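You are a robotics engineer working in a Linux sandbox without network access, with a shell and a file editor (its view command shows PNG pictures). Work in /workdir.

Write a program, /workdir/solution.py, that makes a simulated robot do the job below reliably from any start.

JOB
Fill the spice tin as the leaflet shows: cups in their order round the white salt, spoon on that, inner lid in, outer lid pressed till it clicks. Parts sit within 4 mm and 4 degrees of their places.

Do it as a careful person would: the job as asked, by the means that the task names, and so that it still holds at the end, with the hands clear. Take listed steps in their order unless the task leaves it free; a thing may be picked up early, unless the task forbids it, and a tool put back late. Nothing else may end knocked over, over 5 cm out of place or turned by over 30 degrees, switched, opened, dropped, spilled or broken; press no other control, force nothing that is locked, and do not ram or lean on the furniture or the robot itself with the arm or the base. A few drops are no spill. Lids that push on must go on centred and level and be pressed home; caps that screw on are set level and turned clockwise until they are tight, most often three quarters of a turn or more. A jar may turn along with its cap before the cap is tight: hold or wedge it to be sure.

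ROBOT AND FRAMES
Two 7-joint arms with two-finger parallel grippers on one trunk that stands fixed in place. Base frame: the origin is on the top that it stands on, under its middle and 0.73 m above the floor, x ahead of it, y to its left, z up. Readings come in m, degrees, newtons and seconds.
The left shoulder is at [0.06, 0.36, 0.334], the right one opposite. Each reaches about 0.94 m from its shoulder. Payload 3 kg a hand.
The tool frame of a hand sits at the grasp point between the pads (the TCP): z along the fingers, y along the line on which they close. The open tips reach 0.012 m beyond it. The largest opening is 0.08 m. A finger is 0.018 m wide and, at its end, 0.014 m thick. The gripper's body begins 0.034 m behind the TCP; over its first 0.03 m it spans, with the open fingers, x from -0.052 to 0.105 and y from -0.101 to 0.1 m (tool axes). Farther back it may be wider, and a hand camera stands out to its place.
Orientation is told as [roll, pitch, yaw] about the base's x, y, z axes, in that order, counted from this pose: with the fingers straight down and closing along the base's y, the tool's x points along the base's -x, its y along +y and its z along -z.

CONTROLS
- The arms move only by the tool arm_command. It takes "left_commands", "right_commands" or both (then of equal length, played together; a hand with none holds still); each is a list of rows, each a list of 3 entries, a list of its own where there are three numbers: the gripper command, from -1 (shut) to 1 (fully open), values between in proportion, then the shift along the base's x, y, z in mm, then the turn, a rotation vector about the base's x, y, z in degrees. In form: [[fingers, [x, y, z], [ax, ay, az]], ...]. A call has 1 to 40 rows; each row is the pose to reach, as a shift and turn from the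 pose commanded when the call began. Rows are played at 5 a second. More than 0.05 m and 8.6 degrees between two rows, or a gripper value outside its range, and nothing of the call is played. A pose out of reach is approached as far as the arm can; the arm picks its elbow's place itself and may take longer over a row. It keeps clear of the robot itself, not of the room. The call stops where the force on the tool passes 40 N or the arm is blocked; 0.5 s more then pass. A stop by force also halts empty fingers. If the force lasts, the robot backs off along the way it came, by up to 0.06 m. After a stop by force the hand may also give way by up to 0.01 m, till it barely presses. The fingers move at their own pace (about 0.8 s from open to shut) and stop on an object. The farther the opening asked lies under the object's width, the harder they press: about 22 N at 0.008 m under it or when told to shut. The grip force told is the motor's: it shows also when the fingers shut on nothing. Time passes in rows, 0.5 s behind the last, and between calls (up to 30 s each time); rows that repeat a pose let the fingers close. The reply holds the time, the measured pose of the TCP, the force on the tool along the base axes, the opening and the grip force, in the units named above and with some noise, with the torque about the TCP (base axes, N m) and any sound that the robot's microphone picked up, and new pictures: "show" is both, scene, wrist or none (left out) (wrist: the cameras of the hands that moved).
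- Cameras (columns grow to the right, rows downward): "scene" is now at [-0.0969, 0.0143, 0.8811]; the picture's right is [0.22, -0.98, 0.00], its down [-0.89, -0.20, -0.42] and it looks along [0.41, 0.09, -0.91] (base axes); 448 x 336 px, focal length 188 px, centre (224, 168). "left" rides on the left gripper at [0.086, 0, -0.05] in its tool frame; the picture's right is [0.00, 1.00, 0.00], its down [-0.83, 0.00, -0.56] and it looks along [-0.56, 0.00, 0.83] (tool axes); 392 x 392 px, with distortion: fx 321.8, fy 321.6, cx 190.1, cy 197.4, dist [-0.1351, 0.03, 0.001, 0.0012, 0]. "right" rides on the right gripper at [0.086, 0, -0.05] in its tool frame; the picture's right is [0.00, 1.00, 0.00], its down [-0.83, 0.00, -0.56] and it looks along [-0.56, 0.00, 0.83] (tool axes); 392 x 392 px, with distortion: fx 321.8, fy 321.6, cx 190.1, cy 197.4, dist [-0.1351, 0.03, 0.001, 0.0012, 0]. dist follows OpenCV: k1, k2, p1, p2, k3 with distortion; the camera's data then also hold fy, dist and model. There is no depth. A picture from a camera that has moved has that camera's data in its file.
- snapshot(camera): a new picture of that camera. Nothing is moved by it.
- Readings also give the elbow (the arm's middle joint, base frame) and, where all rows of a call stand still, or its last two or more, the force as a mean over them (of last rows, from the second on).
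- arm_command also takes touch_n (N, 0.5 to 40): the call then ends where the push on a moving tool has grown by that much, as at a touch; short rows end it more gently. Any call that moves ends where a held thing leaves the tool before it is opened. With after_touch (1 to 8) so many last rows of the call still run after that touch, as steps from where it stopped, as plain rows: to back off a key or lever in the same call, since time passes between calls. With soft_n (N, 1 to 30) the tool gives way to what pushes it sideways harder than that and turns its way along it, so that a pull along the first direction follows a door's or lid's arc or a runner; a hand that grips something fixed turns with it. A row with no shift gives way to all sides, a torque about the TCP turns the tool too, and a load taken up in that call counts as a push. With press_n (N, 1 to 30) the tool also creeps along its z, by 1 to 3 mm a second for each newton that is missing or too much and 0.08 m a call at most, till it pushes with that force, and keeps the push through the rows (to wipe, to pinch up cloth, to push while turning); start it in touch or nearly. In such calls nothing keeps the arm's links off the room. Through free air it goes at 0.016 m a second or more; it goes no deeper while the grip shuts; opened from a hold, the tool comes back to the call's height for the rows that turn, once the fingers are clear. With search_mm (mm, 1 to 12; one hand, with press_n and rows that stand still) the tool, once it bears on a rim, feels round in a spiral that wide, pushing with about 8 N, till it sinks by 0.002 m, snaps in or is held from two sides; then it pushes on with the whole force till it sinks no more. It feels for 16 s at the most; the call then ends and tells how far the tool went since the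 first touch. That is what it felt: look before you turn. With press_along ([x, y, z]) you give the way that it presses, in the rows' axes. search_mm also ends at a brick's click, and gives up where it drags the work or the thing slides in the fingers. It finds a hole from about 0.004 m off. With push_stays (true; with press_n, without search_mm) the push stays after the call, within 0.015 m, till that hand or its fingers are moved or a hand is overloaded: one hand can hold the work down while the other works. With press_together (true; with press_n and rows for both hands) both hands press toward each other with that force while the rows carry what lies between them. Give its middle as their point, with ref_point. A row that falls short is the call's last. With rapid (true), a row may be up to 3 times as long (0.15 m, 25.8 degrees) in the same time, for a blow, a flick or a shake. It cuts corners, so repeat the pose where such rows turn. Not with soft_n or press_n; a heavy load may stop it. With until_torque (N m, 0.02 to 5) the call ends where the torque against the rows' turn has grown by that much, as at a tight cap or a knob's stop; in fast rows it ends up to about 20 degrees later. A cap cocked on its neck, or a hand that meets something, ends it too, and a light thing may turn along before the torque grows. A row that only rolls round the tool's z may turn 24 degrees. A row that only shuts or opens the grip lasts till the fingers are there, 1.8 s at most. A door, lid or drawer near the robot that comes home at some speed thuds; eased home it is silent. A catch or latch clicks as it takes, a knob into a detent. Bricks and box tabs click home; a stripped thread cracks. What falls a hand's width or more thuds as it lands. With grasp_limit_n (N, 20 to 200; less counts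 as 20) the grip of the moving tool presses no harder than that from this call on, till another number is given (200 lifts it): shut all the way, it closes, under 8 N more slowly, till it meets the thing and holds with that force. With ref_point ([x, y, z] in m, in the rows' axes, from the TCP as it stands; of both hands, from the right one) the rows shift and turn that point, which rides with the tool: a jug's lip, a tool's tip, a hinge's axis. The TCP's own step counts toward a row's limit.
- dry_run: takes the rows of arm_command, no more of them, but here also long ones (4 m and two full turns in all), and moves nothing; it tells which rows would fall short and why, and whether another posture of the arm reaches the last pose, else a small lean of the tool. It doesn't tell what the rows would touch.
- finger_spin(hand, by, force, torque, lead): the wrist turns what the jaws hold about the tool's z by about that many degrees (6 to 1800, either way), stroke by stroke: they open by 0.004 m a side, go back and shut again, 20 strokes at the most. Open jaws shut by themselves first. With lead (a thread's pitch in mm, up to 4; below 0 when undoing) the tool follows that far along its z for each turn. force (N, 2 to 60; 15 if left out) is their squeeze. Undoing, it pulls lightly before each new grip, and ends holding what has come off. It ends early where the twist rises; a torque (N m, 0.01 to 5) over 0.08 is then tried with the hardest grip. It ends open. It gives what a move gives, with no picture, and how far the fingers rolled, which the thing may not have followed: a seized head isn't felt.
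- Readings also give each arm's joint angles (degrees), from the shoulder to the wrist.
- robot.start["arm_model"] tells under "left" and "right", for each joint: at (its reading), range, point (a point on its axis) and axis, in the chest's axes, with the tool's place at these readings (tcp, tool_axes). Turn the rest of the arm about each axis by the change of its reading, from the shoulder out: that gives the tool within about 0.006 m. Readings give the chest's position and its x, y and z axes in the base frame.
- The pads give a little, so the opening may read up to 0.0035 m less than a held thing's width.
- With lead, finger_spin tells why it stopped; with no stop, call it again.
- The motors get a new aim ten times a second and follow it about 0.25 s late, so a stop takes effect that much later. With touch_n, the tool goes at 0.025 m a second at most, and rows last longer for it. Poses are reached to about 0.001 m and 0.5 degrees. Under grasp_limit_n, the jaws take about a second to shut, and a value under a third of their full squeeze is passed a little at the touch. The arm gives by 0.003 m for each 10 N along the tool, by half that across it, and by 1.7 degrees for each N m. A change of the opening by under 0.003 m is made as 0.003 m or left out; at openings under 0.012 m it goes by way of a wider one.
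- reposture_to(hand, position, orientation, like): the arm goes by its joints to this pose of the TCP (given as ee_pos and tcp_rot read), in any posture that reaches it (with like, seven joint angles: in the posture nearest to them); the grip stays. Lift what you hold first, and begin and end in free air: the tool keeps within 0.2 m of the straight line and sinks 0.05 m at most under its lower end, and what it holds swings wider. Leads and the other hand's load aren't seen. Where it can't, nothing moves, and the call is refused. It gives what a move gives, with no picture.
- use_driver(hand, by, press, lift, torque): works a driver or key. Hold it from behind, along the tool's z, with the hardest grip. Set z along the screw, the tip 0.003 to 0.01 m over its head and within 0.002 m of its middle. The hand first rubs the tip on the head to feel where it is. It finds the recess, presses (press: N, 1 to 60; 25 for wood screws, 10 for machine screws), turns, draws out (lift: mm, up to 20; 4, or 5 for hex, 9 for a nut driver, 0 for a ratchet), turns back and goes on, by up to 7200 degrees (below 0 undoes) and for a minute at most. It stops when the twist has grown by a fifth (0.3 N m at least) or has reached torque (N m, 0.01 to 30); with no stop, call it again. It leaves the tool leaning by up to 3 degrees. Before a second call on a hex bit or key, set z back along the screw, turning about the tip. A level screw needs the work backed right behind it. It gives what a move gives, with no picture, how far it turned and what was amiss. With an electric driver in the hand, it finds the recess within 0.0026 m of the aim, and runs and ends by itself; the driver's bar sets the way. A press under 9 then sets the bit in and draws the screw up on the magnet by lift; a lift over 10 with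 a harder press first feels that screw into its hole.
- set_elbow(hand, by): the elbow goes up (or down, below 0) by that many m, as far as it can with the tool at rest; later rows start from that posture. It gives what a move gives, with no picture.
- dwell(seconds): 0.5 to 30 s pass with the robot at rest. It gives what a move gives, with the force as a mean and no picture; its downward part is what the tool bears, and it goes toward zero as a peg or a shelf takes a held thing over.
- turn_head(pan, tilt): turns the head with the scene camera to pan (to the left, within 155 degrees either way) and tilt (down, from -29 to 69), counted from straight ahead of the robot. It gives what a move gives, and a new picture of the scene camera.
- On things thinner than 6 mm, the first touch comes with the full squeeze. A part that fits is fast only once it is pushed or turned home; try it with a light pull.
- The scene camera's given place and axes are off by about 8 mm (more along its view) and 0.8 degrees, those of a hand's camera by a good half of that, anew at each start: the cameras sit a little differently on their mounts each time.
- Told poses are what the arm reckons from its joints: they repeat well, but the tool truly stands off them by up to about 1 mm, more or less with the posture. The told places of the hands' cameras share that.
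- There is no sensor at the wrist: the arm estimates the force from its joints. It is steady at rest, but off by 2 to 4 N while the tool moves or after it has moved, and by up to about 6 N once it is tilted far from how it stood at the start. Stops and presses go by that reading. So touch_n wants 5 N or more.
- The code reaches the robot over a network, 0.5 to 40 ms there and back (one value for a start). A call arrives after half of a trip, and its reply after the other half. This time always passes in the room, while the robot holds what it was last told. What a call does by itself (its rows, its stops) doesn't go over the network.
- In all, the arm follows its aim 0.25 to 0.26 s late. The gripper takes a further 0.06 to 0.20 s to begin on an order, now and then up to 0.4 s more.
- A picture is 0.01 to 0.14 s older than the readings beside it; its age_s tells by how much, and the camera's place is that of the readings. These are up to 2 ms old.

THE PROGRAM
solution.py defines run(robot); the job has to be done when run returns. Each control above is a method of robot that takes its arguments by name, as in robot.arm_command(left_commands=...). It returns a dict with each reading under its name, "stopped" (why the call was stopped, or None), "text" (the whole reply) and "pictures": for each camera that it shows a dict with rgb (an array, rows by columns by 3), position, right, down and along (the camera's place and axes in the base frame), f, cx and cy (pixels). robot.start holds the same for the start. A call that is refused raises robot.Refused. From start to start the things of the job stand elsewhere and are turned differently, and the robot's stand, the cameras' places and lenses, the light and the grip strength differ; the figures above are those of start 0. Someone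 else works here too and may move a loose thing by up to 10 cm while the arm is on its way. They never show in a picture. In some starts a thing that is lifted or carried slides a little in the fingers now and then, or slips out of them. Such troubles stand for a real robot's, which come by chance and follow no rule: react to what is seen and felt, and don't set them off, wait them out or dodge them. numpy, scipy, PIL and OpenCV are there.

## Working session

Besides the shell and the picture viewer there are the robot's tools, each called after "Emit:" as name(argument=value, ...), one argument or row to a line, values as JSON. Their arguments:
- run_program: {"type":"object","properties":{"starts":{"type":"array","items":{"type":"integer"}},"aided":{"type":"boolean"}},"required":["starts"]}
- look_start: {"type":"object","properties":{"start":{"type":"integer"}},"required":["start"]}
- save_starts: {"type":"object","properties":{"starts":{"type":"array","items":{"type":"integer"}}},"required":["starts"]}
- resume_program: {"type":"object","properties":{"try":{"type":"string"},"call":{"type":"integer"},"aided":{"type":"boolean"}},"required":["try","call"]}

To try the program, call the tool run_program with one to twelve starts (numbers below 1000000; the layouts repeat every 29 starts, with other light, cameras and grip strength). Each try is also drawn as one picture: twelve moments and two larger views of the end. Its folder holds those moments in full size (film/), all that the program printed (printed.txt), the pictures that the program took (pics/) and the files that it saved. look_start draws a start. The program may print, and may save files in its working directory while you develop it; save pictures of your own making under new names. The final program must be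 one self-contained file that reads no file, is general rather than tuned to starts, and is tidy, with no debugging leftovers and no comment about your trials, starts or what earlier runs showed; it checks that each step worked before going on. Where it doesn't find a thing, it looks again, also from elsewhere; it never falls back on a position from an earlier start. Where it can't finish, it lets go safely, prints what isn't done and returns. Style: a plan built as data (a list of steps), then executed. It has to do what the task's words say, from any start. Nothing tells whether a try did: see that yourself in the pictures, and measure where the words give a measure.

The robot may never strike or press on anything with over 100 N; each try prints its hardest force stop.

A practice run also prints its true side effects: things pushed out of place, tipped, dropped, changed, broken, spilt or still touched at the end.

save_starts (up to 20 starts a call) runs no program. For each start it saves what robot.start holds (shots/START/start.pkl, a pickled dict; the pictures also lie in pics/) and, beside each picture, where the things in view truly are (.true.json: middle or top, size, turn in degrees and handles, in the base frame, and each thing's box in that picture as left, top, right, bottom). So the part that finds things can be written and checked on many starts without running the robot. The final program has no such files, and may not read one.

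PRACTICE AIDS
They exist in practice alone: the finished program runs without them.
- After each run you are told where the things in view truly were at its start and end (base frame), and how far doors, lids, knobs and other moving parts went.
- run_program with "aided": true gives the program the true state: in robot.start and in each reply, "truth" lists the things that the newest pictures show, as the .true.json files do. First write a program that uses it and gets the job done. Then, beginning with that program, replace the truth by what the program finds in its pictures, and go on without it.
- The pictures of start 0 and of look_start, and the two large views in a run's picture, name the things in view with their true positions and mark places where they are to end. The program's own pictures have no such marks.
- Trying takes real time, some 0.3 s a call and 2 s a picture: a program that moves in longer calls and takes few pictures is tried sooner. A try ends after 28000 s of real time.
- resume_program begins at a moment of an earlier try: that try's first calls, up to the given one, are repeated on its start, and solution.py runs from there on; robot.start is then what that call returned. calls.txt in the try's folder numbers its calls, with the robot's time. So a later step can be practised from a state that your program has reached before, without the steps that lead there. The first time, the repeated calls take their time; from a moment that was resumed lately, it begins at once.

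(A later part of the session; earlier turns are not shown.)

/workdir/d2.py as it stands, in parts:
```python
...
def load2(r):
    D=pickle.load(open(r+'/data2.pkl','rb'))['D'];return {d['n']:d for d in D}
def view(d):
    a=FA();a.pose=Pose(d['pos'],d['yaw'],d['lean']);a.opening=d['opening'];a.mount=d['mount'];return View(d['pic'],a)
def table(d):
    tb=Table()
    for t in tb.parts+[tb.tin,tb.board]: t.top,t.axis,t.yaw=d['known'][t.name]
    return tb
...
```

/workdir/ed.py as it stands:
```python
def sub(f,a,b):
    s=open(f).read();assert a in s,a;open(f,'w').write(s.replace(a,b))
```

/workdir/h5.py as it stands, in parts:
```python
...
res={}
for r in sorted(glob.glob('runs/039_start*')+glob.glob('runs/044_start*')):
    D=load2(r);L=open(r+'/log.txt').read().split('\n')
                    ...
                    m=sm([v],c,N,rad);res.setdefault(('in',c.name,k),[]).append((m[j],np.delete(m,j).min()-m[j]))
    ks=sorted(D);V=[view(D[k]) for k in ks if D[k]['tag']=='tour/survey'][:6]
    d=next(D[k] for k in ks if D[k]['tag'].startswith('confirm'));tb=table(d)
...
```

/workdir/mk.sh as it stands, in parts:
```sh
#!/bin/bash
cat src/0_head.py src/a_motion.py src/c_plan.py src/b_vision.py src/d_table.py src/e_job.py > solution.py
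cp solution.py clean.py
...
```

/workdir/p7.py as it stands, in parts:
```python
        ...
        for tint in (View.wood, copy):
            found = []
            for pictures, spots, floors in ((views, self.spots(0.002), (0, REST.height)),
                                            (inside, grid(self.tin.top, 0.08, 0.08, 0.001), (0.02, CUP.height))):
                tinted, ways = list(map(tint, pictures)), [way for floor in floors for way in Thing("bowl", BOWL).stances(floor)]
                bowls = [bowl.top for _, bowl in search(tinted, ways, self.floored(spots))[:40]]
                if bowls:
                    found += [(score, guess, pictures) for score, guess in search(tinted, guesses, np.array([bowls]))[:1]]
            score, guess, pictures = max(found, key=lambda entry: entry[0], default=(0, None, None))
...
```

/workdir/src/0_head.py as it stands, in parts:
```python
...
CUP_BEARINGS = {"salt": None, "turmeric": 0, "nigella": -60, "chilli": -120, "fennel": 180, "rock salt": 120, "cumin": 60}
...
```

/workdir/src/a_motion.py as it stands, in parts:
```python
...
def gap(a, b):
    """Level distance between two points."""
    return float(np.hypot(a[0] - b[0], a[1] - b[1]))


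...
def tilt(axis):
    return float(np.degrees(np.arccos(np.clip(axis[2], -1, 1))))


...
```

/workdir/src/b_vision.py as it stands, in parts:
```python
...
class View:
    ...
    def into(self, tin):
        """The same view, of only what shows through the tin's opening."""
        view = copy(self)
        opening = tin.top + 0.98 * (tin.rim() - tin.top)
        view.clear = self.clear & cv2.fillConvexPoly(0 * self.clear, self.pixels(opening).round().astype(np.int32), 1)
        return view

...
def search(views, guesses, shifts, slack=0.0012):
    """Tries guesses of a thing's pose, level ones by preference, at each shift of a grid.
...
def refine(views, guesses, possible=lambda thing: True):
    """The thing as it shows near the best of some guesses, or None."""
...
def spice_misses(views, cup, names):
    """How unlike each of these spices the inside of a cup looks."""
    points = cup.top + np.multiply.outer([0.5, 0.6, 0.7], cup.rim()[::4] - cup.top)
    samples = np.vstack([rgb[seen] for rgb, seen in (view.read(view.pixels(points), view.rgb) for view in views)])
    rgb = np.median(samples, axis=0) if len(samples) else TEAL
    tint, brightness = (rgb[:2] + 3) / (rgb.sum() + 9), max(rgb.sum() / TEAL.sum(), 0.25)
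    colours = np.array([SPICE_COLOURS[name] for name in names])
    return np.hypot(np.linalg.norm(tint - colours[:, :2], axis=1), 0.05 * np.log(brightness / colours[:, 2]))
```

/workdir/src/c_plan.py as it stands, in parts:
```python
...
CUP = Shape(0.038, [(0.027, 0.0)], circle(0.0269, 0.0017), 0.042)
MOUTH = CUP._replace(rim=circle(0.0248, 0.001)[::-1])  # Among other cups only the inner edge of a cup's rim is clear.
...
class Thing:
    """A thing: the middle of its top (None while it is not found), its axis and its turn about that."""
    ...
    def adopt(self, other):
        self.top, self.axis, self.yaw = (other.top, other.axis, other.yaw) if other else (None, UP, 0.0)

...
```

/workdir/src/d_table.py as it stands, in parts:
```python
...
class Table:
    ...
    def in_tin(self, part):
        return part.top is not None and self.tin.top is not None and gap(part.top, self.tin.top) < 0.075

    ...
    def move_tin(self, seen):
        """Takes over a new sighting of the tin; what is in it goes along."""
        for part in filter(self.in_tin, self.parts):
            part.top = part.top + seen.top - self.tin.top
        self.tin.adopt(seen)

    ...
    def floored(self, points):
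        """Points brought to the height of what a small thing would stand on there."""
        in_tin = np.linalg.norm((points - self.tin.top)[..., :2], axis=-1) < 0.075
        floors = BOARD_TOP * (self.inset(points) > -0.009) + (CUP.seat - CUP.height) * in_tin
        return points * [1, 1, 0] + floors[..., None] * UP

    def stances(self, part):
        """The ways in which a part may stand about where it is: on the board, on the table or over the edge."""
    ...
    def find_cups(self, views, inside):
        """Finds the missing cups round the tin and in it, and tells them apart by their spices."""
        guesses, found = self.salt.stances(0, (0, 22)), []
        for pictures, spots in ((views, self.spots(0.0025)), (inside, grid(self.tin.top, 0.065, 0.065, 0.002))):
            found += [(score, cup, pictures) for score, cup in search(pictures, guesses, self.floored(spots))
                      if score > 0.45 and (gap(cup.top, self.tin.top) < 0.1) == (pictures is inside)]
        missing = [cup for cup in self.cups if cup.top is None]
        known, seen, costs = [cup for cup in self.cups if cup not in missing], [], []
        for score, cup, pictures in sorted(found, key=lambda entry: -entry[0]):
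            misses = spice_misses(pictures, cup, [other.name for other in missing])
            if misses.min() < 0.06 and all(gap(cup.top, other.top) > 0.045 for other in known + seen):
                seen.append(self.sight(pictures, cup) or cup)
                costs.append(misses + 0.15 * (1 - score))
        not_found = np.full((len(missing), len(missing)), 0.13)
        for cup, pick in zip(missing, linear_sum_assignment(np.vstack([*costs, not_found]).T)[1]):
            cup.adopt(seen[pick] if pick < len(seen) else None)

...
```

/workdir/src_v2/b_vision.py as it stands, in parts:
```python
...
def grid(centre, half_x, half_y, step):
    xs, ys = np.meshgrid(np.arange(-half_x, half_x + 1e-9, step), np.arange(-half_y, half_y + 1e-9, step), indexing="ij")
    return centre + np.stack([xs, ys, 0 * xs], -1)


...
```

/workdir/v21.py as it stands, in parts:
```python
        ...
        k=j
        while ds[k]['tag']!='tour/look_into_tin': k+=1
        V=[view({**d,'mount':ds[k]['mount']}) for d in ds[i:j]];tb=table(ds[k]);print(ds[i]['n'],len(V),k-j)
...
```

View /tmp/o.png

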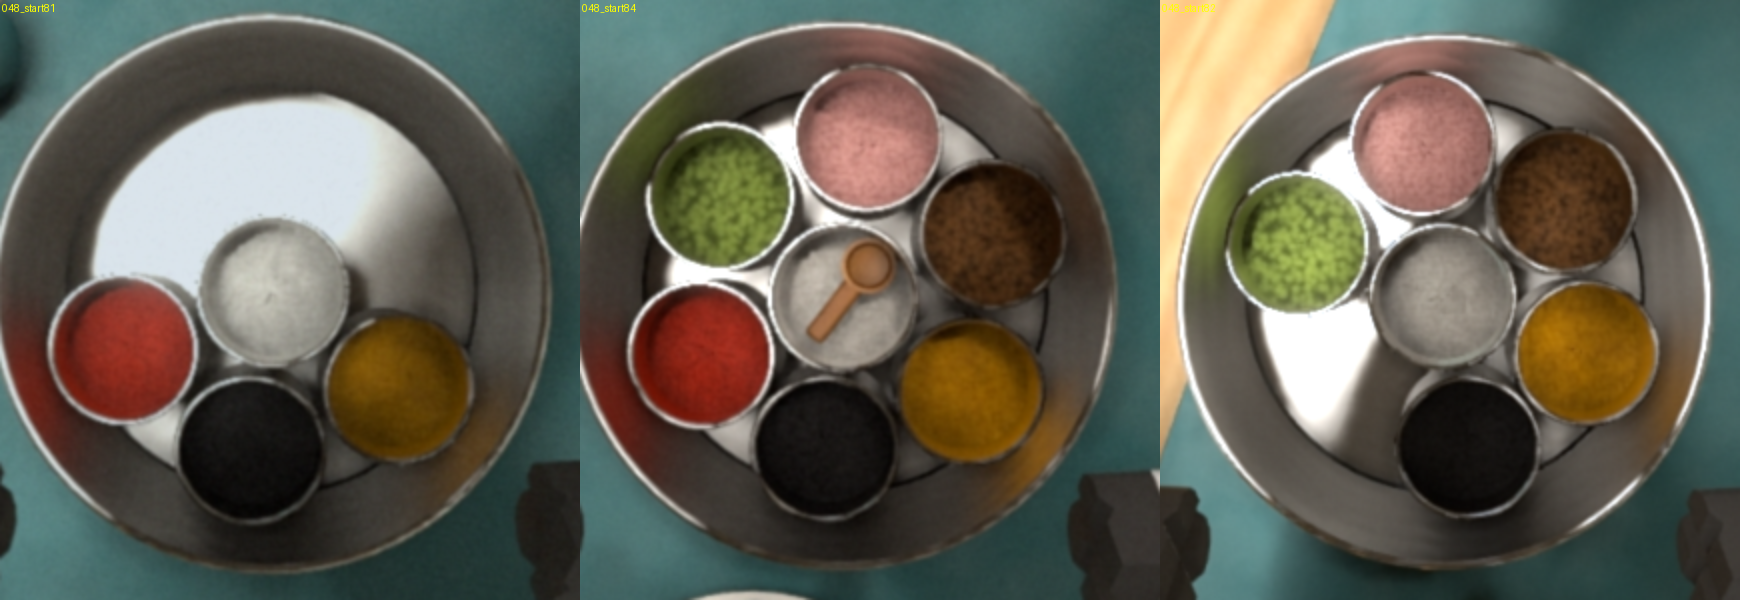

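```bash
cd /workdir && python3 - <<'E'
from ed import sub
sub('src/b_vision.py','''    return np.hypot(np.linalg.norm(tint - colours[:, :2], axis=1), 0.05 * np.log(brightness / colours[:, 2]))''',
'''    spread = 0.9 + 2 * np.linalg.norm(colours[:, :2] - 1 / 3, axis=1)  # Cameras differ most in strong colours.
    return np.hypot(np.linalg.norm(tint - colours[:, :2], axis=1) / spread, 0.05 * np.log(brightness / colours[:, 2]))''')
sub('src/d_table.py','''        guesses, found = self.salt.stances(0, (0, 22)), []
        for pictures, spots in ((views, self.spots(0.0025)), (inside, grid(self.tin.top, 0.065, 0.065, 0.002))):
            found += [(score, cup, pictures) for score, cup in search(pictures, guesses, self.floored(spots))
                      if score > 0.45 and (gap(cup.top, self.tin.top) < 0.1) == (pictures is inside)]
''','''        found = []
        for pictures, spots, shape, least in ((views, self.spots(0.0025), CUP, 0.45),
                                              (inside, grid(self.tin.top, 0.065, 0.065, 0.002), MOUTH, 0.55)):
            bests = search(pictures, Thing("cup", shape).stances(0, (0, 22)), self.floored(spots))
            found += [(score, cup, pictures) for score, cup in bests
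                      if score > least and (gap(cup.top, self.tin.top) < 0.1) == (pictures is inside)]
''')
E
./mk.sh dbg.py; cat > h7.py <<'E'
from d2 import *
import glob,sys
N=list(CUP_BEARINGS);sc=[];ms=[];fs=[]
for r in sorted(glob.glob('runs/039_start*')+glob.glob('runs/044_start*')+glob.glob('runs/048_start*'))[int(sys.argv[1])::2]:
    D=load2(r);ks=sorted(D)
    for k in ks:
        d=D[k]
        if d['tag']!='tour/look_into_tin': continue
        v=view(d);tb=table(d);seen=refine([v],[tb.tin])
        if seen is None: print(r,k,'no tin');continue
        tb.move_tin(seen);vi=v.into(seen);old=[c for c in tb.cups if tb.in_tin(c)]
        if not old: continue
        f=search([vi],Thing('c',MOUTH).stances(0,(0,22)),tb.floored(grid(tb.tin.top,0.065,0.065,0.002)))
        for s,c in f:
            o=[x for x in old if gap(x.top,c.top)<0.006]
            if o:
                m=spice_misses([vi],c,N);j=N.index(o[0].name);sc.append(s);ms.append((m[j],np.delete(m,j).min()-m[j]))
                if tilt(c.axis)>3 or s<0.65 or m[j]>0.045 or m.argmin()!=j: print(r,k,o[0].name,round(s,2),round(tilt(c.axis)),m.round(3))
            elif all(gap(x.top,c.top)>0.045 for x in old): fs.append(s)
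    V=[view(D[k]) for k in ks if D[k]['tag']=='tour/survey'][:6]
    d=next(D[k] for k in ks if D[k]['tag'].startswith('confirm'));tb=table(d)
    for v in V: v.arm.mount=d['mount']
    old={c.name:c.top for c in tb.cups}
    for c in tb.cups: c.adopt(None)
    tb.find_cups(V,[])
    for c in tb.cups:
        if c.top is None or old[c.name] is None or gap(c.top,old[c.name])>0.002: print(r,'out',c.name,c.top,old[c.name])
print(len(sc),min(sc),np.max(ms,0),np.min(ms,0),np.sort(fs)[-5:])
E
(python3 h7.py 0 > /tmp/a.txt 2>&1 &  python3 h7.py 1 > /tmp/b.txt 2>&1; wait); cat /tmp/a.txt /tmp/b.txt; grep -A12 "slide" runs/048_start81/log.txt | cut -c1-200
```

```text
runs/039_start62 378 chilli 0.9 0 [0.18 0.11 0.18 0.12 0.18 0.08 0.05]
runs/039_start62 378 turmeric 0.62 0 [0.11 0.1  0.12 0.17 0.1  0.06 0.05]
runs/039_start62 378 cumin 0.61 0 [0.07 0.14 0.06 0.19 0.1  0.06 0.09]
678 0.6085261215885567 [0.12 0.16] [ 0.   -0.07] [0.45 0.46 0.46 0.46 0.48]
runs/039_start63 437 salt 0.86 0 [0.05 0.14 0.08 0.2  0.1  0.04 0.1 ]
708 0.7418903269395558 [0.05 0.16] [ 0.   -0.01] [0.44 0.44 0.44 0.45 0.45]
312   slide -1.0
315   down 0.3 o 0.0073
322   inspect salt[-1.8  1.3] turm[-0.8  0.7] nige[-0.5  0.9] chil[-0.8  1.6] fenn[0.4 1.9] rock[0.4 0.2] cumi[-0.7  0.3] spoo[-1.9  5.1]85.7 NOT DONE
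322 TRIM
325 TAKE salt left yaw -53 lean 0 size (0.017, 0.021)
327   sight salt [331.6, 3.4, 54.0] t0@0 [ 2.1 -1.7  0. ]
329   sight salt [330.8, 4.3, 54.0] t0@0 [-0.9  1.   0. ]
335   down 0.1 o 0.0186
342   inspect salt[-0.8 -0.5] turm[-0.9  0.4] nige[-0.7  0.7] chil[-0.9  1.4] fenn[0.3 1.7] rock[0.1 0. ] cumi[-1.2  0.3] spoo[-1.5  2.9]91.9 NOT DONE
342 TRIM
344 TAKE salt left yaw -53 lean 0 size (0.017, 0.021)
346   sight salt [333.0, 1.7, 54.0] t0@0 [ 0.8 -1.6  0. ]
348   sight salt [332.2, 2.4, 54.0] t0@0 [-0.8  0.7  0. ]
```

```bash
cd /workdir; ls; wc -l src/* solution.py; cat mk.sh; ls runs | tail -15
```

```text
aided.py
clean.py
d2.py
dbg.py
dev.py
dv.py
e5.py
e6.py
ed.py
exp1.py
exp2.py
exp3.py
exp4.py
h1.py
h2.py
h3.py
h4.py
h5.py
h6.py
h7.py
head.py
kin.py
lg.sh
lib0.py
mk.sh
mont.py
off.py
p1.py
p2.py
p3.py
p4.py
p5.py
p6.py
p7.py
p8.py
pics
rep.py
runs
shots
solution.py
sp.sh
spy.py
src
src_v1
src_v2
src_v3
src_v4
start0
strip.py
t1.py
t2.py
t3.py
t4.py
t5.py
t6.py
t7.py
tab.py
tab2.py
v1.py
v10.py
v11.py
v12.py
v13.py
v14.py
v15.py
v16.py
v17.py
v18.py
v19.py
v2.py
v20.py
v21.py
v3.py
v30.py
v4.py
v5.py
v6.py
v7.py
v8.py
v9.py
w1.py
x1.py
    62 src/0_head.py
   262 src/a_motion.py
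   192 src/b_vision.py
   137 src/c_plan.py
   205 src/d_table.py
   424 src/e_job.py
  1339 solution.py
  2621 total
#!/bin/bash
cat src/0_head.py src/a_motion.py src/c_plan.py src/b_vision.py src/d_table.py src/e_job.py > solution.py
cp solution.py clean.py
if [ "$1" != "" ]; then cat spy.py $1 >> solution.py; fi
python3 -m pyflakes solution.py 2>/dev/null; python3 -c "import ast;ast.parse(open('solution.py').read())"
047_start74
048_start78
048_start79
048_start80
048_start81
048_start82
048_start83
048_start84
048_start85
048_start86
048_start87
048_start88
048_start89
049_start82
050_start82
```

```bash
cd /workdir; ./mk.sh dbg.py; cat src/0_head.py src/a_motion.py
```

```text
"""Fills the spice tin: seven cups, the spoon, the inner lid and the outer lid.

Lengths are in metres and angles in degrees, in the base frame. Things are found by their rims in the pictures of
the hand cameras. A part that can't be taken from straight above is first set down where it can.
"""
from collections import Counter, namedtuple
from contextlib import contextmanager, suppress
from copy import copy
from itertools import cycle, product

import cv2
import numpy as np
from scipy.ndimage import gaussian_filter1d, maximum_filter
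from scipy.optimize import least_squares, linear_sum_assignment
from scipy.spatial.transform import Rotation

UP = np.array([0.0, 0.0, 1.0])

# The leaflet: the bearing of each cup from the salt, and where the spoon's bowl points.
CUP_BEARINGS = {"salt": None, "turmeric": 0, "nigella": -60, "chilli": -120, "fennel": 180, "rock salt": 120, "cumin": 60}
CUP_CIRCLE = 0.0565
SPOON_BEARING = 90
SPOON_LEAD = 0.2  # The spoon overshoots by this share of its way from the fingers, so that both have room in the cup.

# How far a part may sit from its place, and the share of that which passes after no, one, two or more corrections.
TOLERANCE, TURN_TOLERANCE = 0.004, 4
TOLERANCE_SHARES = (0.75, 0.8, 0.88, 0.95)

# How the spices look beside the teal board: the shares of red and of green, and the brightness.
TEAL = np.array([65, 100, 98], np.float32)
SPICE_COLOURS = {"salt": (0.345, 0.34, 1.65), "turmeric": (0.575, 0.39, 0.95), "nigella": (0.35, 0.33, 0.27),
                 "chilli": (0.68, 0.195, 0.72), "fennel": (0.375, 0.435, 0.9), "rock salt": (0.42, 0.30, 1.55),
                 "cumin": (0.50, 0.33, 0.6)}

BOARD_TOP = 0.012
BOARD_HALF = np.array([0.19, 0.39])
LEAFLET_SLOPE, LEAFLET_HALF_WIDTH = 1.39, 0.24
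SIDE_WALL = 0.6  # How far the shelf's side stands to the right of the board's middle, at the least.
SHOULDER_ROOM = 0.33
PEDESTAL_ROOM = 0.105  # Flat things can lie under the bulge of an arm's pedestal, up to this far from its axis.
TRAVEL_HEIGHT = 0.17
HOVER = 0.085
SPARE_TRIES = 8

# Where the left hand looks over the table (its spot, with y counted from the board's middle, its yaw and its lean),
# and how that tour is shifted for further looks.
TOUR = [((0.40, 0.40, 0.29), 0, 40), ((0.40, 0.27, 0.29), 0, 40), ((0.40, 0.14, 0.29), 0, 40),
        ((0.40, 0.01, 0.29), 0, 40), ((0.41, -0.05, 0.29), -70, 0), ((0.29, -0.07, 0.29), -95, 0)]
TOUR_SHIFTS = [(0.0, 0.0, 0.0), (0.03, -0.05, 0.04), (-0.02, 0.05, 0.03)]
# How a hand looks at the tin's rim to calibrate its camera: swing, distance, lean and shift aside.
TIN_VIEWS = [(-70, 0.10, 0, 0.0), (-35, 0.17, 10, 0.02), (0, 0.07, 25, 0.0), (0, 0.17, 10, -0.03),
             (35, 0.13, 20, -0.03), (70, 0.12, 0, 0.02)]


class Trouble(Exception):
    """Something did not go as it should."""


class Rethink(Trouble):
    """A part is seen well, but not as the move was planned for."""


# ---------------------------------------------------------------- poses and arms

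def turn(vector):
    """Rotation matrix of a rotation vector."""
    return Rotation.from_rotvec(vector, degrees=True).as_matrix()


def heading(degrees):
    return np.array([np.cos(np.radians(degrees)), np.sin(np.radians(degrees)), 0.0])


def bearing(vector):
    return np.degrees(np.arctan2(vector[1], vector[0]))


def wrap(angle, about=0.0):
    return about + (angle - about + 180) % 360 - 180


def gap(a, b):
    """Level distance between two points."""
    return float(np.hypot(a[0] - b[0], a[1] - b[1]))


def at_height(point, z):
    return np.array([point[0], point[1], z])


def tilt(axis):
    return float(np.degrees(np.arccos(np.clip(axis[2], -1, 1))))


def lean_towards(direction, degrees):
    """Level rotation vector that tips the vertical towards a bearing."""
    return degrees * heading(direction + 90)


def lean_of(axis):
    """Level rotation vector that takes the vertical to an axis."""
    return lean_towards(bearing(axis), tilt(axis))


def spokes(count):
    angles = np.linspace(0, 2 * np.pi, count, endpoint=False)
    return np.stack([np.cos(angles), np.sin(angles), 0 * angles], -1)


def grid(centre, half_x, half_y, step):
    xs, ys = np.meshgrid(np.arange(-half_x, half_x + 1e-9, step), np.arange(-half_y, half_y + 1e-9, step), indexing="ij")
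    return centre + np.stack([xs, ys, 0 * xs], -1)


class Pose:
    """A tool pose: fingers down, turned by yaw about the vertical, then leaned."""

    def __init__(self, pos, yaw=0.0, lean=(0.0, 0.0, 0.0)):
        self.pos, self.yaw, self.lean = np.array(pos, float), float(yaw), np.array(lean, float)
        self.rot = turn(self.lean) @ turn(self.yaw * UP)
        self.axes = self.rot * [-1, 1, -1]

    @staticmethod
    def of(pos, rot, near_yaw):
        lean = lean_of(rot[:, 2])
        return Pose(pos, wrap(bearing((turn(lean).T @ rot)[:, 0]), near_yaw), lean)

    def at(self, pos):
        return Pose(pos, self.yaw, self.lean)

    def shifted(self, shift):
        return self.at(self.pos + shift)

    def backed(self, distance):
        return self.shifted(-distance * self.axes[:, 2])

    def lifted(self):
        return self.shifted(0.03 * UP).backed(0.03)

    def swung(self, degrees):
        return Pose(self.pos, self.yaw + degrees, turn(degrees * UP) @ self.lean)

    def blend(self, other, share):
        yaw = self.yaw + share * (other.yaw - self.yaw)
        first, last = self.swung(yaw - self.yaw), other.swung(yaw - other.yaw)
        return Pose(self.pos + share * (other.pos - self.pos), yaw, first.lean + share * (last.lean - first.lean))


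class Arm:
    """One arm with its gripper and camera."""

    def __init__(self, robot, name):
        self.robot, self.name = robot, name
        start = robot.start
        model = start["arm_model"][name]
        self.shoulder, self.sense = np.add(start["chest position"], model["point"][0]), model["axis"][0][2]
        self.mount = np.zeros(6)
        self.held = None
        self.snaps = 0
        self.read(start)
        self.aim, self.width = self.pose, self.opening

    def read(self, reply):
        pos = np.array(reply[self.name + "_ee_pos"])
        rot = Rotation.from_euler("xyz", reply[self.name + "_tcp_rot"], degrees=True).as_matrix()
        self.pose = Pose.of(pos, rot, self.outward(pos))
        self.opening, self.joints = reply[self.name + "_opening"], reply[self.name + "_joint angles"]
        self.push = reply[self.name + "_force"][2]
        self.snaps += any(line.startswith("heard") and ("snap" in line or "click" in line)
                          for line in reply.get("text", "").splitlines())

    def holds(self):
        return self.held is not None and self.held.grip.size[0] < self.opening < self.held.grip.size[1]

    def outward(self, point):
        return bearing(point - self.shoulder)

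    def reach(self, point):
        return gap(point, self.shoulder)

    def suits(self, pose):
        """A quick guess at whether the arm can take a pose."""
        wrist = pose.backed(0.21).pos
        other = self.shoulder * [1, -1, 1]
        return (max(0.285, self.reach(pose.pos) - 0.03) < self.reach(wrist) < 0.77
                and min(gap(pose.pos, other), gap(wrist, other)) > 0.213 and abs(pose.yaw - self.outward(pose.pos)) < 100)

    def pushed_out(self, point, reach):
        return point + max(0, reach - self.reach(point)) * heading(self.outward(point))

    def gate(self, pose, height):
        """The way in to a pose: above the things and clear of the shoulder."""
        pos = self.pushed_out(pose.pos, SHOULDER_ROOM)
        return pose.at(at_height(pos, max(pos[2], height)))

    def route(self, start, goal, height=TRAVEL_HEIGHT):
        return [self.gate(start, height), self.gate(goal, height), goal]

    def path(self, stops, step, twist):
        """Poses through the stops, in short steps, bent round the arm's own shoulder."""
        poses = []
        for start, stop in zip([self.aim, *stops], stops):
            least = min(self.reach(start.pos), self.reach(stop.pos), SHOULDER_ROOM)
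            line = np.array([self.pushed_out(point, least) for point in np.linspace(start.pos, stop.pos, 41)])
            length = 40 * np.linalg.norm(np.diff(line, axis=0), axis=1).max()
            swing = abs(stop.yaw - start.yaw) + np.linalg.norm(stop.lean - start.swung(stop.yaw - start.yaw).lean)
            count = int(np.ceil(max(1, length / step, swing / twist)))
            blends = (start.blend(stop, k / count) for k in range(1, count + 1))
            poses += [pose.at(self.pushed_out(pose.pos, least)) for pose in blends]
        return poses

    def rows(self, poses):
        rows, last = [], np.zeros(3)
        fingers = float(np.clip(self.width / 0.04 - 1, -1, 1))
        for pose in poses:
            vector = Rotation.from_matrix(pose.rot @ self.aim.rot.T).as_rotvec(degrees=True)
            other = vector * (1 - 360 / max(np.linalg.norm(vector), 1e-6))
            last = min(vector, other, key=lambda v: np.linalg.norm(v - last))
            rows.append([fingers, (1000 * (pose.pos - self.aim.pos)).tolist(), last.tolist()])
        return {self.name + "_commands": rows}

    def can_follow(self, stops):
        return "every row is in reach" in self.robot.dry_run(**self.rows(self.path(stops, 0.15, 45)[:40]))["text"]

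    def can_carry(self, pose, goal, spare):
        """Whether the arm can take a thing at a pose, also if it lay by so much nearer, and set it down at a goal."""
        nearer = pose.shifted(-spare * heading(self.outward(pose.pos)))
        return self.can_follow([*self.route(self.aim, pose.backed(HOVER)), nearer, nearer.lifted(),
                                *self.route(pose.lifted(), goal.shifted(0.05 * UP)), goal, goal.backed(HOVER)])

    def play(self, poses, **options):
        """Plays the poses; returns why the arm stopped early, or None."""
        for first in range(0, len(poses), 40):
            part = poses[first:first + 40]
            reply = self.robot.arm_command(**self.rows(part), **options)
            self.read(reply)
            self.aim = part[-1]
            if reply["stopped"] or np.linalg.norm(self.aim.pos - self.pose.pos) > 0.002:
                self.aim = self.pose
            if reply["stopped"]:
                return reply["stopped"]
        return None

    def move(self, *stops):
        """Moves through free air."""
        why = self.play(self.path(stops, 0.022 if self.held else 0.03, 6))
        if not why and self.aim is self.pose and np.linalg.norm(stops[-1].pos - self.pose.pos) < 0.02:
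            why = self.play(self.path(stops[-1:], 0.01, 3))
        if why or np.linalg.norm(stops[-1].pos - self.pose.pos) > 0.003:
            raise Trouble(f"the {self.name} arm did not get through: {why or 'the pose is out of reach'}")

    def untwist(self):
        """Brings the empty arm into its plainest posture, high over where it stands."""
        yaw = self.outward(self.aim.pos)
        pose = self.gate(Pose(self.aim.pos, yaw), 0.2)
        like = [self.sense * yaw, self.joints[1], 0, self.joints[3], 0, abs(self.joints[5]), 0]
        with suppress(self.robot.Refused):
            self.read(self.robot.reposture_to(hand=self.name, position=pose.pos.tolist(), orientation=[0, 0, yaw], like=like))
            self.aim = self.pose

    def travel(self, goal):
        if abs(self.joints[4]) > 100:
            self.move(self.gate(self.aim, TRAVEL_HEIGHT))
            self.untwist()
        self.move(*self.route(self.aim, goal))

    def stand_over(self, point):
        """Goes high over a point and untwists the shoulder, which winds up as the arm goes to and fro."""
        yaw = self.outward(point)
        pose = self.gate(Pose(self.shoulder * [1, 1, 0] + min(self.reach(point), 0.6) * heading(yaw), yaw), 0.2)
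        if np.linalg.norm(pose.pos - self.aim.pos) > 0.02:
            self.travel(pose)
        if abs(self.joints[2]) > 15:
            self.untwist()

    def feel(self, goal, step=0.002):
        """Moves slowly towards a pose; tells whether it touched something on the way."""
        return self.play(self.path([goal], step, 2), touch_n=6) is not None

    def approach(self, goal, step=0.002):
        """Feels its way to a pose and tells whether it got there. A touch counts only if it is felt twice."""
        for _ in range(2):
            self.feel(goal, step)
            if np.linalg.norm(self.pose.pos - goal.pos) < 0.003:
                return True
        return False

    def nudges(self, goal):
        """Yields a pose to go down to, then, each time after lifting the hand a little, poses close round it."""
        yield goal
        for nudge in [*0.0012 * spokes(12)[::2], *0.0024 * spokes(12)[1::2]]:
            above, target = self.pose.pos[2] + 0.004, goal.shifted(nudge)
            self.move(self.aim.at(at_height(self.aim.pos, above)), target.at(at_height(target.pos, above)))
            yield target

    def press(self, force):
        """Pushes down, then takes the push back, so that the hand doesn't dip when it lets go."""
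        self.play([self.aim] * 10, press_n=force, press_along=[0, 0, -1])
        for _ in range(4):
            if self.push > 6:
                self.play([self.aim.shifted(0.0002 * self.push * UP)] * 2)
                self.aim = self.pose

    def set_jaws(self, width):
        """Opens or shuts the jaws, and waits till they stand still."""
        self.width = width
        for rows in (4, 1, 1, 1):
            before = self.opening
            self.play([self.aim] * rows)
            if rows == 1 and abs(self.opening - before) < 0.0004:
                break

    def look(self):
        return View(self.robot.snapshot(camera=self.name)["pictures"][self.name], self)

    def tour(self, poses):
        """Yields the views from those of the poses that the empty hand can go to."""
        self.width = 0.08
        for pose in poses:
            if self.can_follow(self.route(self.aim, pose)):
                self.travel(pose)
                yield self.look()
```

```bash
cd /workdir; cat src/c_plan.py src/b_vision.py
```

```text
# ---------------------------------------------------------------- things and grips

def circle(radius, depth):
    return radius * spokes(96) - depth * UP


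def polygon(corners):
    """Evenly spaced points round a closed chain of corners."""
    chain = np.array([*corners, corners[0]])
    way = np.cumsum([0, *np.linalg.norm(np.diff(chain, axis=0), axis=1)])
    return np.stack([np.interp(np.linspace(0, way[-1], 96, endpoint=False), way, column) for column in chain.T], -1)


# Outline: (radius, depth under the top) of each step of a thing. Stretch: how far that is drawn out to both ends.
# Rim: points round the edge that shows in pictures, with the metal or wood on their left.
# Seat: height of its top over the tin's foot.
Shape = namedtuple("Shape", "height outline rim seat stretch", defaults=[None, 0.0])
BOARD = Shape(BOARD_TOP, [(0.0, 0.0)], polygon(np.sign(spokes(8)[1::2]) * [*BOARD_HALF, 0]))
TIN, TIN_FLOOR = Shape(0.070, [(0.0875, 0.0)], circle(0.087, 0.001)), circle(0.0835, 0.066)
CUP = Shape(0.038, [(0.027, 0.0)], circle(0.0269, 0.0017), 0.042)
MOUTH = CUP._replace(rim=circle(0.0248, 0.001)[::-1])  # Among other cups only the inner edge of a cup's rim is clear.
BOWL, BOWL_OFFSET = Shape(0.010, [(0.010, 0.0)], circle(0.01, 0.001)), 0.012
HANDLE = [(0.001, 0.004, -0.003), (-0.022, 0.004, -0.003), (-0.022, -0.004, -0.003), (0.001, -0.004, -0.003)]
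SPOON = Shape(0.010, BOWL.outline, polygon([*(BOWL.rim[np.arange(-40, 41)] + [BOWL_OFFSET, 0, 0]), *HANDLE]),
              0.034, BOWL_OFFSET)
REST = Shape(0.008, [(0.007, 0.0)], None, None, 0.020)
INNER_LID = Shape(0.021, [(0.082, 0.018), (0.011, 0.0)], circle(0.082, 0.018), 0.063)
OUTER_LID = Shape(0.037, [(0.0915, 0.023), (0.016, 0.0)], circle(0.0909, 0.027), 0.098)

# The motions that a fit may give to a thing.
SLIDE, SPIN, ROCK, FLOAT = (np.eye(6)[rows] for rows in ([0, 1], [0, 1, 5], [0, 1, 3, 4], [0, 1, 2]))


class Thing:
    """A thing: the middle of its top (None while it is not found), its axis and its turn about that."""

    def __init__(self, name, shape, top=None, axis=UP, yaw=0.0):
        self.name, self.shape = name, shape
        self.top, self.axis, self.yaw = top, axis, yaw

    def adopt(self, other):
        self.top, self.axis, self.yaw = (other.top, other.axis, other.yaw) if other else (None, UP, 0.0)

    def frame(self):
        return turn(lean_of(self.axis)) @ turn(self.yaw * UP)

    def rim(self):
        return self.top + self.shape.rim @ self.frame().T

    def leans(self):
        return tilt(self.axis) > 3

    def span(self):
        return self.shape.outline[0][0] + self.shape.stretch

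    def foot(self):
        """Points round the thing's underside."""
        return self.top + (self.span() * spokes(24) - self.shape.height * UP) @ self.frame().T

    def distance(self, points):
        """How far each point stays from the thing."""
        local = (points - self.top) @ self.frame()
        radial = np.hypot(np.maximum(np.abs(local[:, 0]) - self.shape.stretch, 0), local[:, 1])
        return np.min([np.maximum(radial - radius, local[:, 2] + depth) for radius, depth in self.shape.outline], axis=0)

    def rise(self, axis):
        """The height of the top over the lowest point, with such an axis."""
        return self.shape.height * axis[2] + self.shape.outline[0][0] * np.hypot(*axis[:2])

    def stances(self, floor, tilts=(0,)):
        """The thing at the origin, resting on a floor and tipped to all sides by these tilts."""
        axes = [turn(lean_towards(side, angle)) @ UP for angle in tilts for side in range(0, 360, 45 if angle else 360)]
        return [Thing(self.name, self.shape, (floor + self.rise(axis)) * UP, axis) for axis in axes]

    def shifted(self, shift):
        return Thing(self.name, self.shape, self.top + shift, self.axis, self.yaw)

    def moved(self, motion):
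        """The thing shifted (mm), rocked on its floor about x and y, and turned about its axis."""
        axis = turn([motion[3], motion[4], 0]) @ self.axis
        top = self.top + 0.001 * motion[:3] + (self.rise(axis) - self.rise(self.axis)) * UP
        return Thing(self.name, self.shape, top, axis, self.yaw + motion[5])

    def freedom(self):
        return SPIN if self.shape.stretch else ROCK if tilt(self.axis) > 7.5 else SLIDE


# Approach, hold, release: openings to ask for. Size: the openings that tell of a good hold.
# Depth: of the fingertips under the part's top. Along: of the grip from the spoon's middle, towards its bowl.
# Yaw: of the tool from the spoon, or half a turn more. Leans: of the tool from the part's axis.
Grip = namedtuple("Grip", "approach hold release size depth along yaw leans")
INSIDE_CUP = Grip(0.0, 0.022, 0.0125, (0.017, 0.0210), 0.0114, 0.0, None, [0])
OVER_SPOON = INSIDE_CUP._replace(depth=0.006)
ROUND_CUP = Grip(0.072, 0.0, 0.068, (0.048, 0.058), 0.016, 0.0, None, [0, -22, -11, 11, 22, 31, 38, 44, 50, 56, 62])
SPOON_HANDLE = Grip(0.025, 0.0, 0.0115, (0.004, 0.0095), 0.008, -0.0065, 0, [0])
SPOON_ENDS = Grip(0.06, 0.0, 0.056, (0.038, 0.047), 0.0085, 0.0, 90, [0, 10, 20, 27, 34, 41, 48])
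INNER_KNOB = Grip(0.042, 0.0, 0.034, (0.017, 0.025), 0.0155, 0.0, None, [0, 10, 20, 28])
OUTER_KNOB = Grip(0.052, 0.0, 0.046, (0.025, 0.035), 0.0215, 0.0, None, [0, 10, 20, 28, 35, 42, 49])


def grasp_pose(thing, grip, yaw, lean):
    """The tool pose for a grip at about this yaw, leaned about the line on which the jaws close."""
    if grip.yaw is not None:
        yaw += wrap(2 * (thing.yaw + grip.yaw - yaw)) / 2
    tip = 0.012 * np.cos(np.radians(lean)) + 0.009 * abs(np.sin(np.radians(lean)))
    rot = turn(lean_of(thing.axis)) @ Pose(thing.top, yaw, lean_towards(yaw, lean)).rot
    return Pose.of(thing.top + (tip - grip.depth) * thing.axis + grip.along * heading(thing.yaw), rot, yaw)


def carried(pose, thing, place, swing=0.0):
    """The tool pose that stands a thing, now held at a pose, upright at a place."""
    change = turn(swing * UP) @ turn(-lean_of(thing.axis))
    return Pose.of(place + change @ (pose.pos - thing.top), change @ pose.rot, pose.yaw + swing)


def block(xs, ys, zs):
    sides = [np.linspace(low, high, int((high - low) / 0.016) + 2) for low, high in (xs, ys, zs)]
    return np.stack(np.meshgrid(*sides), -1).reshape(-1, 3)


def finger_points(opening):
    """Points of both fingers, in the tool's axes."""
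    half = opening / 2
    finger = np.vstack([block((-0.009, 0.009), (half, half + 0.0145), (-0.008, 0.012)),
                        block((-0.01, 0.01), (half, half + 0.02), (-0.02, -0.02)),
                        block((-0.011, 0.011), (half, half + 0.027), (-0.033, -0.033))])
    return np.vstack([finger, finger * [1, -1, 1]])


NO_POINTS = np.zeros((0, 3))
# The gripper's body, the box on its back, the camera and the wrist.
HAND_POINTS = np.vstack([block((-0.024, 0.024), (-0.103, 0.103), (-0.066, -0.034)),
                         block((-0.053, -0.03), (-0.02, 0.02), (-0.08, -0.044)),
                         block((0.04, 0.106), (-0.018, 0.018), (-0.044, -0.044)),
                         block((-0.065, 0.065), (-0.103, 0.103), (-0.105, -0.105)),
                         block((-0.055, -0.055), (-0.055, 0.055), (-0.26, -0.12))])

# ---------------------------------------------------------------- seeing

class View:
    """A picture, balanced on the board's colour, with the geometry of its camera."""

    def __init__(self, picture, arm=None):
        self.arm = arm
        self.told_pos = np.array(picture["position"], float)
        self.told_axes = np.array([picture[key] for key in ("right", "down", "along")], float).T
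        self.focal = np.array([picture["f"], picture.get("fy", picture["f"])])
        self.middle = np.array([picture["cx"], picture["cy"]])
        self.dist = np.array(picture.get("dist", np.zeros(5)), float)
        rgb = cv2.GaussianBlur(picture["rgb"].astype(np.float32), (0, 0), 0.6)
        red, green, blue = np.moveaxis(rgb, -1, 0)
        self.teal = (green > 1.22 * red + 2) & (blue > 1.08 * red) & (blue < 1.35 * green)
        self.paint(rgb * (TEAL / np.median(rgb[self.teal], axis=0)) if self.teal.mean() > 0.02 else rgb)
        self.clear = np.ones(rgb.shape[:2], np.uint8)
        if arm:
            self.hide_fingers(arm)

    def paint(self, rgb):
        slope = np.tensordot([1j, 1], np.gradient(np.log(rgb + 12), axis=(0, 1)), 1)
        doubled = (slope * slope).sum(-1)
        self.rgb, self.slopes = rgb, np.dstack([doubled.real, doubled.imag, (np.abs(slope) ** 2).sum(-1)]).astype(np.float32)

    def hide_fingers(self, arm):
        for side in (-1, 1):
            for inner, outer, low, high in ((-0.002, 0.018, 0.015, -0.014), (0.002, 0.034, -0.008, -0.036)):
                corners = [(x, side * (arm.opening / 2 + y), z)
                           for x in (-0.012, 0.012) for y in (inner, outer) for z in (low, high)]
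                pixels = self.pixels(arm.pose.pos + corners @ arm.pose.axes.T)
                cv2.fillConvexPoly(self.clear, cv2.convexHull(np.clip(pixels, -500, 900).astype(np.int32)), 0)

    def into(self, tin):
        """The same view, of only what shows through the tin's opening."""
        view = copy(self)
        opening = tin.top + 0.98 * (tin.rim() - tin.top)
        view.clear = self.clear & cv2.fillConvexPoly(0 * self.clear, self.pixels(opening).round().astype(np.int32), 1)
        return view

    def wood(self):
        """The same view, with warm colours white and all others dark."""
        view, (red, _, blue) = copy(self), np.moveaxis(self.rgb, -1, 0)
        view.paint(np.dstack([300 * np.clip((red - blue) / (red + blue + 10), 0.1, 0.3)] * 3))
        return view

    def pixels(self, points):
        """Where points show, given how the camera sits on its mount."""
        mount = self.arm.mount if self.arm else np.zeros(6)
        local = (points - self.told_pos - self.told_axes @ mount[:3]) @ (self.told_axes @ turn(mount[3:]))
        x, y = (np.clip(local[..., k] / np.maximum(local[..., 2], 1e-3), -1.6, 1.6) for k in (0, 1))
        k1, k2, p1, p2, k3 = self.dist
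        r2 = x * x + y * y
        radial = 1 + r2 * (k1 + r2 * (k2 + r2 * k3))
        bent = (x * radial + 2 * p1 * x * y + p2 * (r2 + 2 * x * x), y * radial + p1 * (r2 + 2 * y * y) + 2 * p2 * x * y)
        return np.stack(bent, -1) * self.focal + self.middle - 0.5

    def read(self, pixels, image):
        """An image's values at a two-dimensional array of pixels, and which of these are in sight."""
        pixels = pixels.astype(np.float32)
        return (cv2.remap(image.astype(np.float32), pixels, None, cv2.INTER_LINEAR),
                cv2.remap(self.clear, pixels, None, cv2.INTER_NEAREST) > 0)

    def edges(self, blur):
        """At each pixel, how clear an edge is near, as a vector at twice the angle of its normal."""
        slopes = cv2.GaussianBlur(self.slopes, (0, 0), blur)
        return slopes[..., :2] / (slopes[..., 2:] + 0.004)

    def grain(self, point):
        """The length that one pixel covers at a point."""
        return np.linalg.norm(point - self.told_pos) / self.focal[0]


def match(views, rim, shifts, slack):
    """How well the edges in the views follow a rim at each of its shifts: 1 at best."""
    total, count = np.zeros((2, len(shifts)))
    for view in views:
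        middles = rim.mean(0) + shifts
        near = np.flatnonzero((np.abs(view.pixels(middles) - view.middle) < 1.15 * view.middle).all(-1))
        if len(near):
            edges = view.edges(slack / view.grain(middles[near].mean(0)))
            for part in np.array_split(near, len(near) // 4000 + 1):
                pixels = view.pixels(shifts[part, None] + rim)
                edge, seen = view.read(pixels, edges)
                along = (np.roll(pixels, 1, 1) - np.roll(pixels, -1, 1)) @ [1, 1j]
                total[part] -= ((edge @ [1, 1j] * along.conj() / (along + 1e-9)).real * seen).sum(1)
                count[part] += seen.sum(1)
    return total / np.maximum(count, 0.7 * len(rim))


def search(views, guesses, shifts, slack=0.0012):
    """Tries guesses of a thing's pose, level ones by preference, at each shift of a grid.

    Returns the local bests as (score, thing), the best first.
    """
    scores = np.array([match(views, guess.rim()[::3], shifts.reshape(-1, 3), slack) - 0.15 * np.hypot(*guess.axis[:2])
                       for guess in guesses]).reshape(-1, *shifts.shape[:2])
    best = scores.max(0)
    tops = np.argwhere((best == maximum_filter(best, 9)) & (best > 0.1))
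    found = [(best[i, j], guesses[scores[:, i, j].argmax()].shifted(shifts[i, j])) for i, j in tops]
    return sorted(found, key=lambda entry: -entry[0])


def trace(view, thing, band):
    """Follows the outermost clear edge in a band round a thing's rim.

    Returns a function that tells by how many pixels that edge misses the rim of the thing in another pose.
    """
    pixels = view.pixels(thing.rim())
    along = np.roll(pixels, -1, 0) - np.roll(pixels, 1, 0)
    normals = along[:, ::-1] * [-1, 1] / (np.linalg.norm(along, axis=1, keepdims=True) + 1e-9)
    reach = int(4 * max(band / view.grain(thing.top), 1.5)) + 4
    offsets = np.arange(reach, -reach - 1, -1) / 4
    colours, seen = view.read(pixels[:, None] + offsets[:, None] * normals[:, None], view.rgb)
    slope = 4 * np.linalg.norm(gaussian_filter1d(colours, 1.5, axis=1, order=1, mode="nearest"), axis=-1)
    inner = slope[:, 1:-1]
    crest = (inner > slope[:, :-2]) & (inner >= slope[:, 2:]) & (inner > np.maximum(4, 0.3 * slope.max(1, keepdims=True)))
    kept = seen.all(1) & crest.any(1)
    edge = (pixels + offsets[1 + crest.argmax(1), None] * normals)[kept]
    return lambda other: ((edge - view.pixels(other.rim()[kept])) * normals[kept]).sum(1)


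def fit(views, thing, freedom, bands=(0.003, 0.002, 0.0012, 0.001)):
    """Fits a thing's rim to the edges by the motions that it is free to make, and counts the rim points on them."""
    for band in bands:
        traces = [trace(view, thing, band) for view in views]

        def misses(v):
            moved = thing.moved(v[1:] @ freedom)
            return np.concatenate([miss(moved) - v[0] for miss in traces] + [3 * v[:1], 0.1 * v[1:]])

        best = least_squares(misses, np.zeros(1 + len(freedom)), loss="cauchy", f_scale=0.6)
        thing = thing.moved(best.x[1:] @ freedom)
    return thing, (np.abs(best.fun[:-len(best.x)]) < 0.9).sum() / len(thing.shape.rim)


def refine(views, guesses, possible=lambda thing: True):
    """The thing as it shows near the best of some guesses, or None."""
    shifts = grid(0, 0.012, 0.012, 0.001)
    found = [(score, near) for guess in guesses for score, near in search(views, [guess], shifts, 0.0008)[:1]
             if score > 0.35 and possible(near)]
    if not found:
        return None
    near = max(found, key=lambda entry: entry[0])[1]
    thing, share = fit(views, near, near.freedom())
    return thing if share > 0.3 else None


def calibrate(arm, views, tin):
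    """Solves for the camera's seat on its mount from views of the tin's rim. Returns the tin, or None."""
    traces = []
    for view in views:
        guesses = [tin.shifted(rise * UP) for rise in np.arange(-0.018, 0.019, 0.003)]
        for _, guess in search([view], guesses, grid(0, 0.024, 0.024, 0.002), 0.0015)[:1]:
            seen, share = fit([view], guess, FLOAT)
            if share > 0.45:
                traces.append(trace(view, seen, 0.0015))
    if len(traces) < 4:
        return None

    def misses(v):
        arm.mount = v[:6] * [0.001, 0.001, 0.001, 1, 1, 1]
        return np.concatenate([miss(tin.moved(v[6:8] @ SLIDE)) - v[8] for miss in traces] + [v[:3] / 4, v[3:6] / 0.3, 3 * v[8:]])

    before = arm.mount
    best = least_squares(misses, least_squares(misses, np.zeros(9)).x, loss="cauchy", f_scale=0.8)
    if np.median(np.abs(misses(best.x))) < 1.2:
        return tin.moved(best.x[6:8] @ SLIDE)
    arm.mount = before
    return None


def slide_of(view, spoon):
    """How far the held spoon, which lies along y, seems to have slid lengthwise in the fingers."""
    view = view.wood()
    view.clear = np.ones_like(view.clear)
    for _, seen in search([view], [spoon], grid(0, 0.002, 0.009, 0.0005), 0.0005)[:1]:
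        return (seen.top - spoon.top) * [0, 1, 0]
    return np.zeros(3)


def spice_misses(views, cup, names):
    """How unlike each of these spices the inside of a cup looks."""
    points = cup.top + np.multiply.outer([0.5, 0.6, 0.7], cup.rim()[::4] - cup.top)
    samples = np.vstack([rgb[seen] for rgb, seen in (view.read(view.pixels(points), view.rgb) for view in views)])
    rgb = np.median(samples, axis=0) if len(samples) else TEAL
    tint, brightness = (rgb[:2] + 3) / (rgb.sum() + 9), max(rgb.sum() / TEAL.sum(), 0.25)
    colours = np.array([SPICE_COLOURS[name] for name in names])
    spread = 0.9 + 2 * np.linalg.norm(colours[:, :2] - 1 / 3, axis=1)  # Cameras differ most in strong colours.
    return np.hypot(np.linalg.norm(tint - colours[:, :2], axis=1) / spread, 0.05 * np.log(brightness / colours[:, 2]))
```

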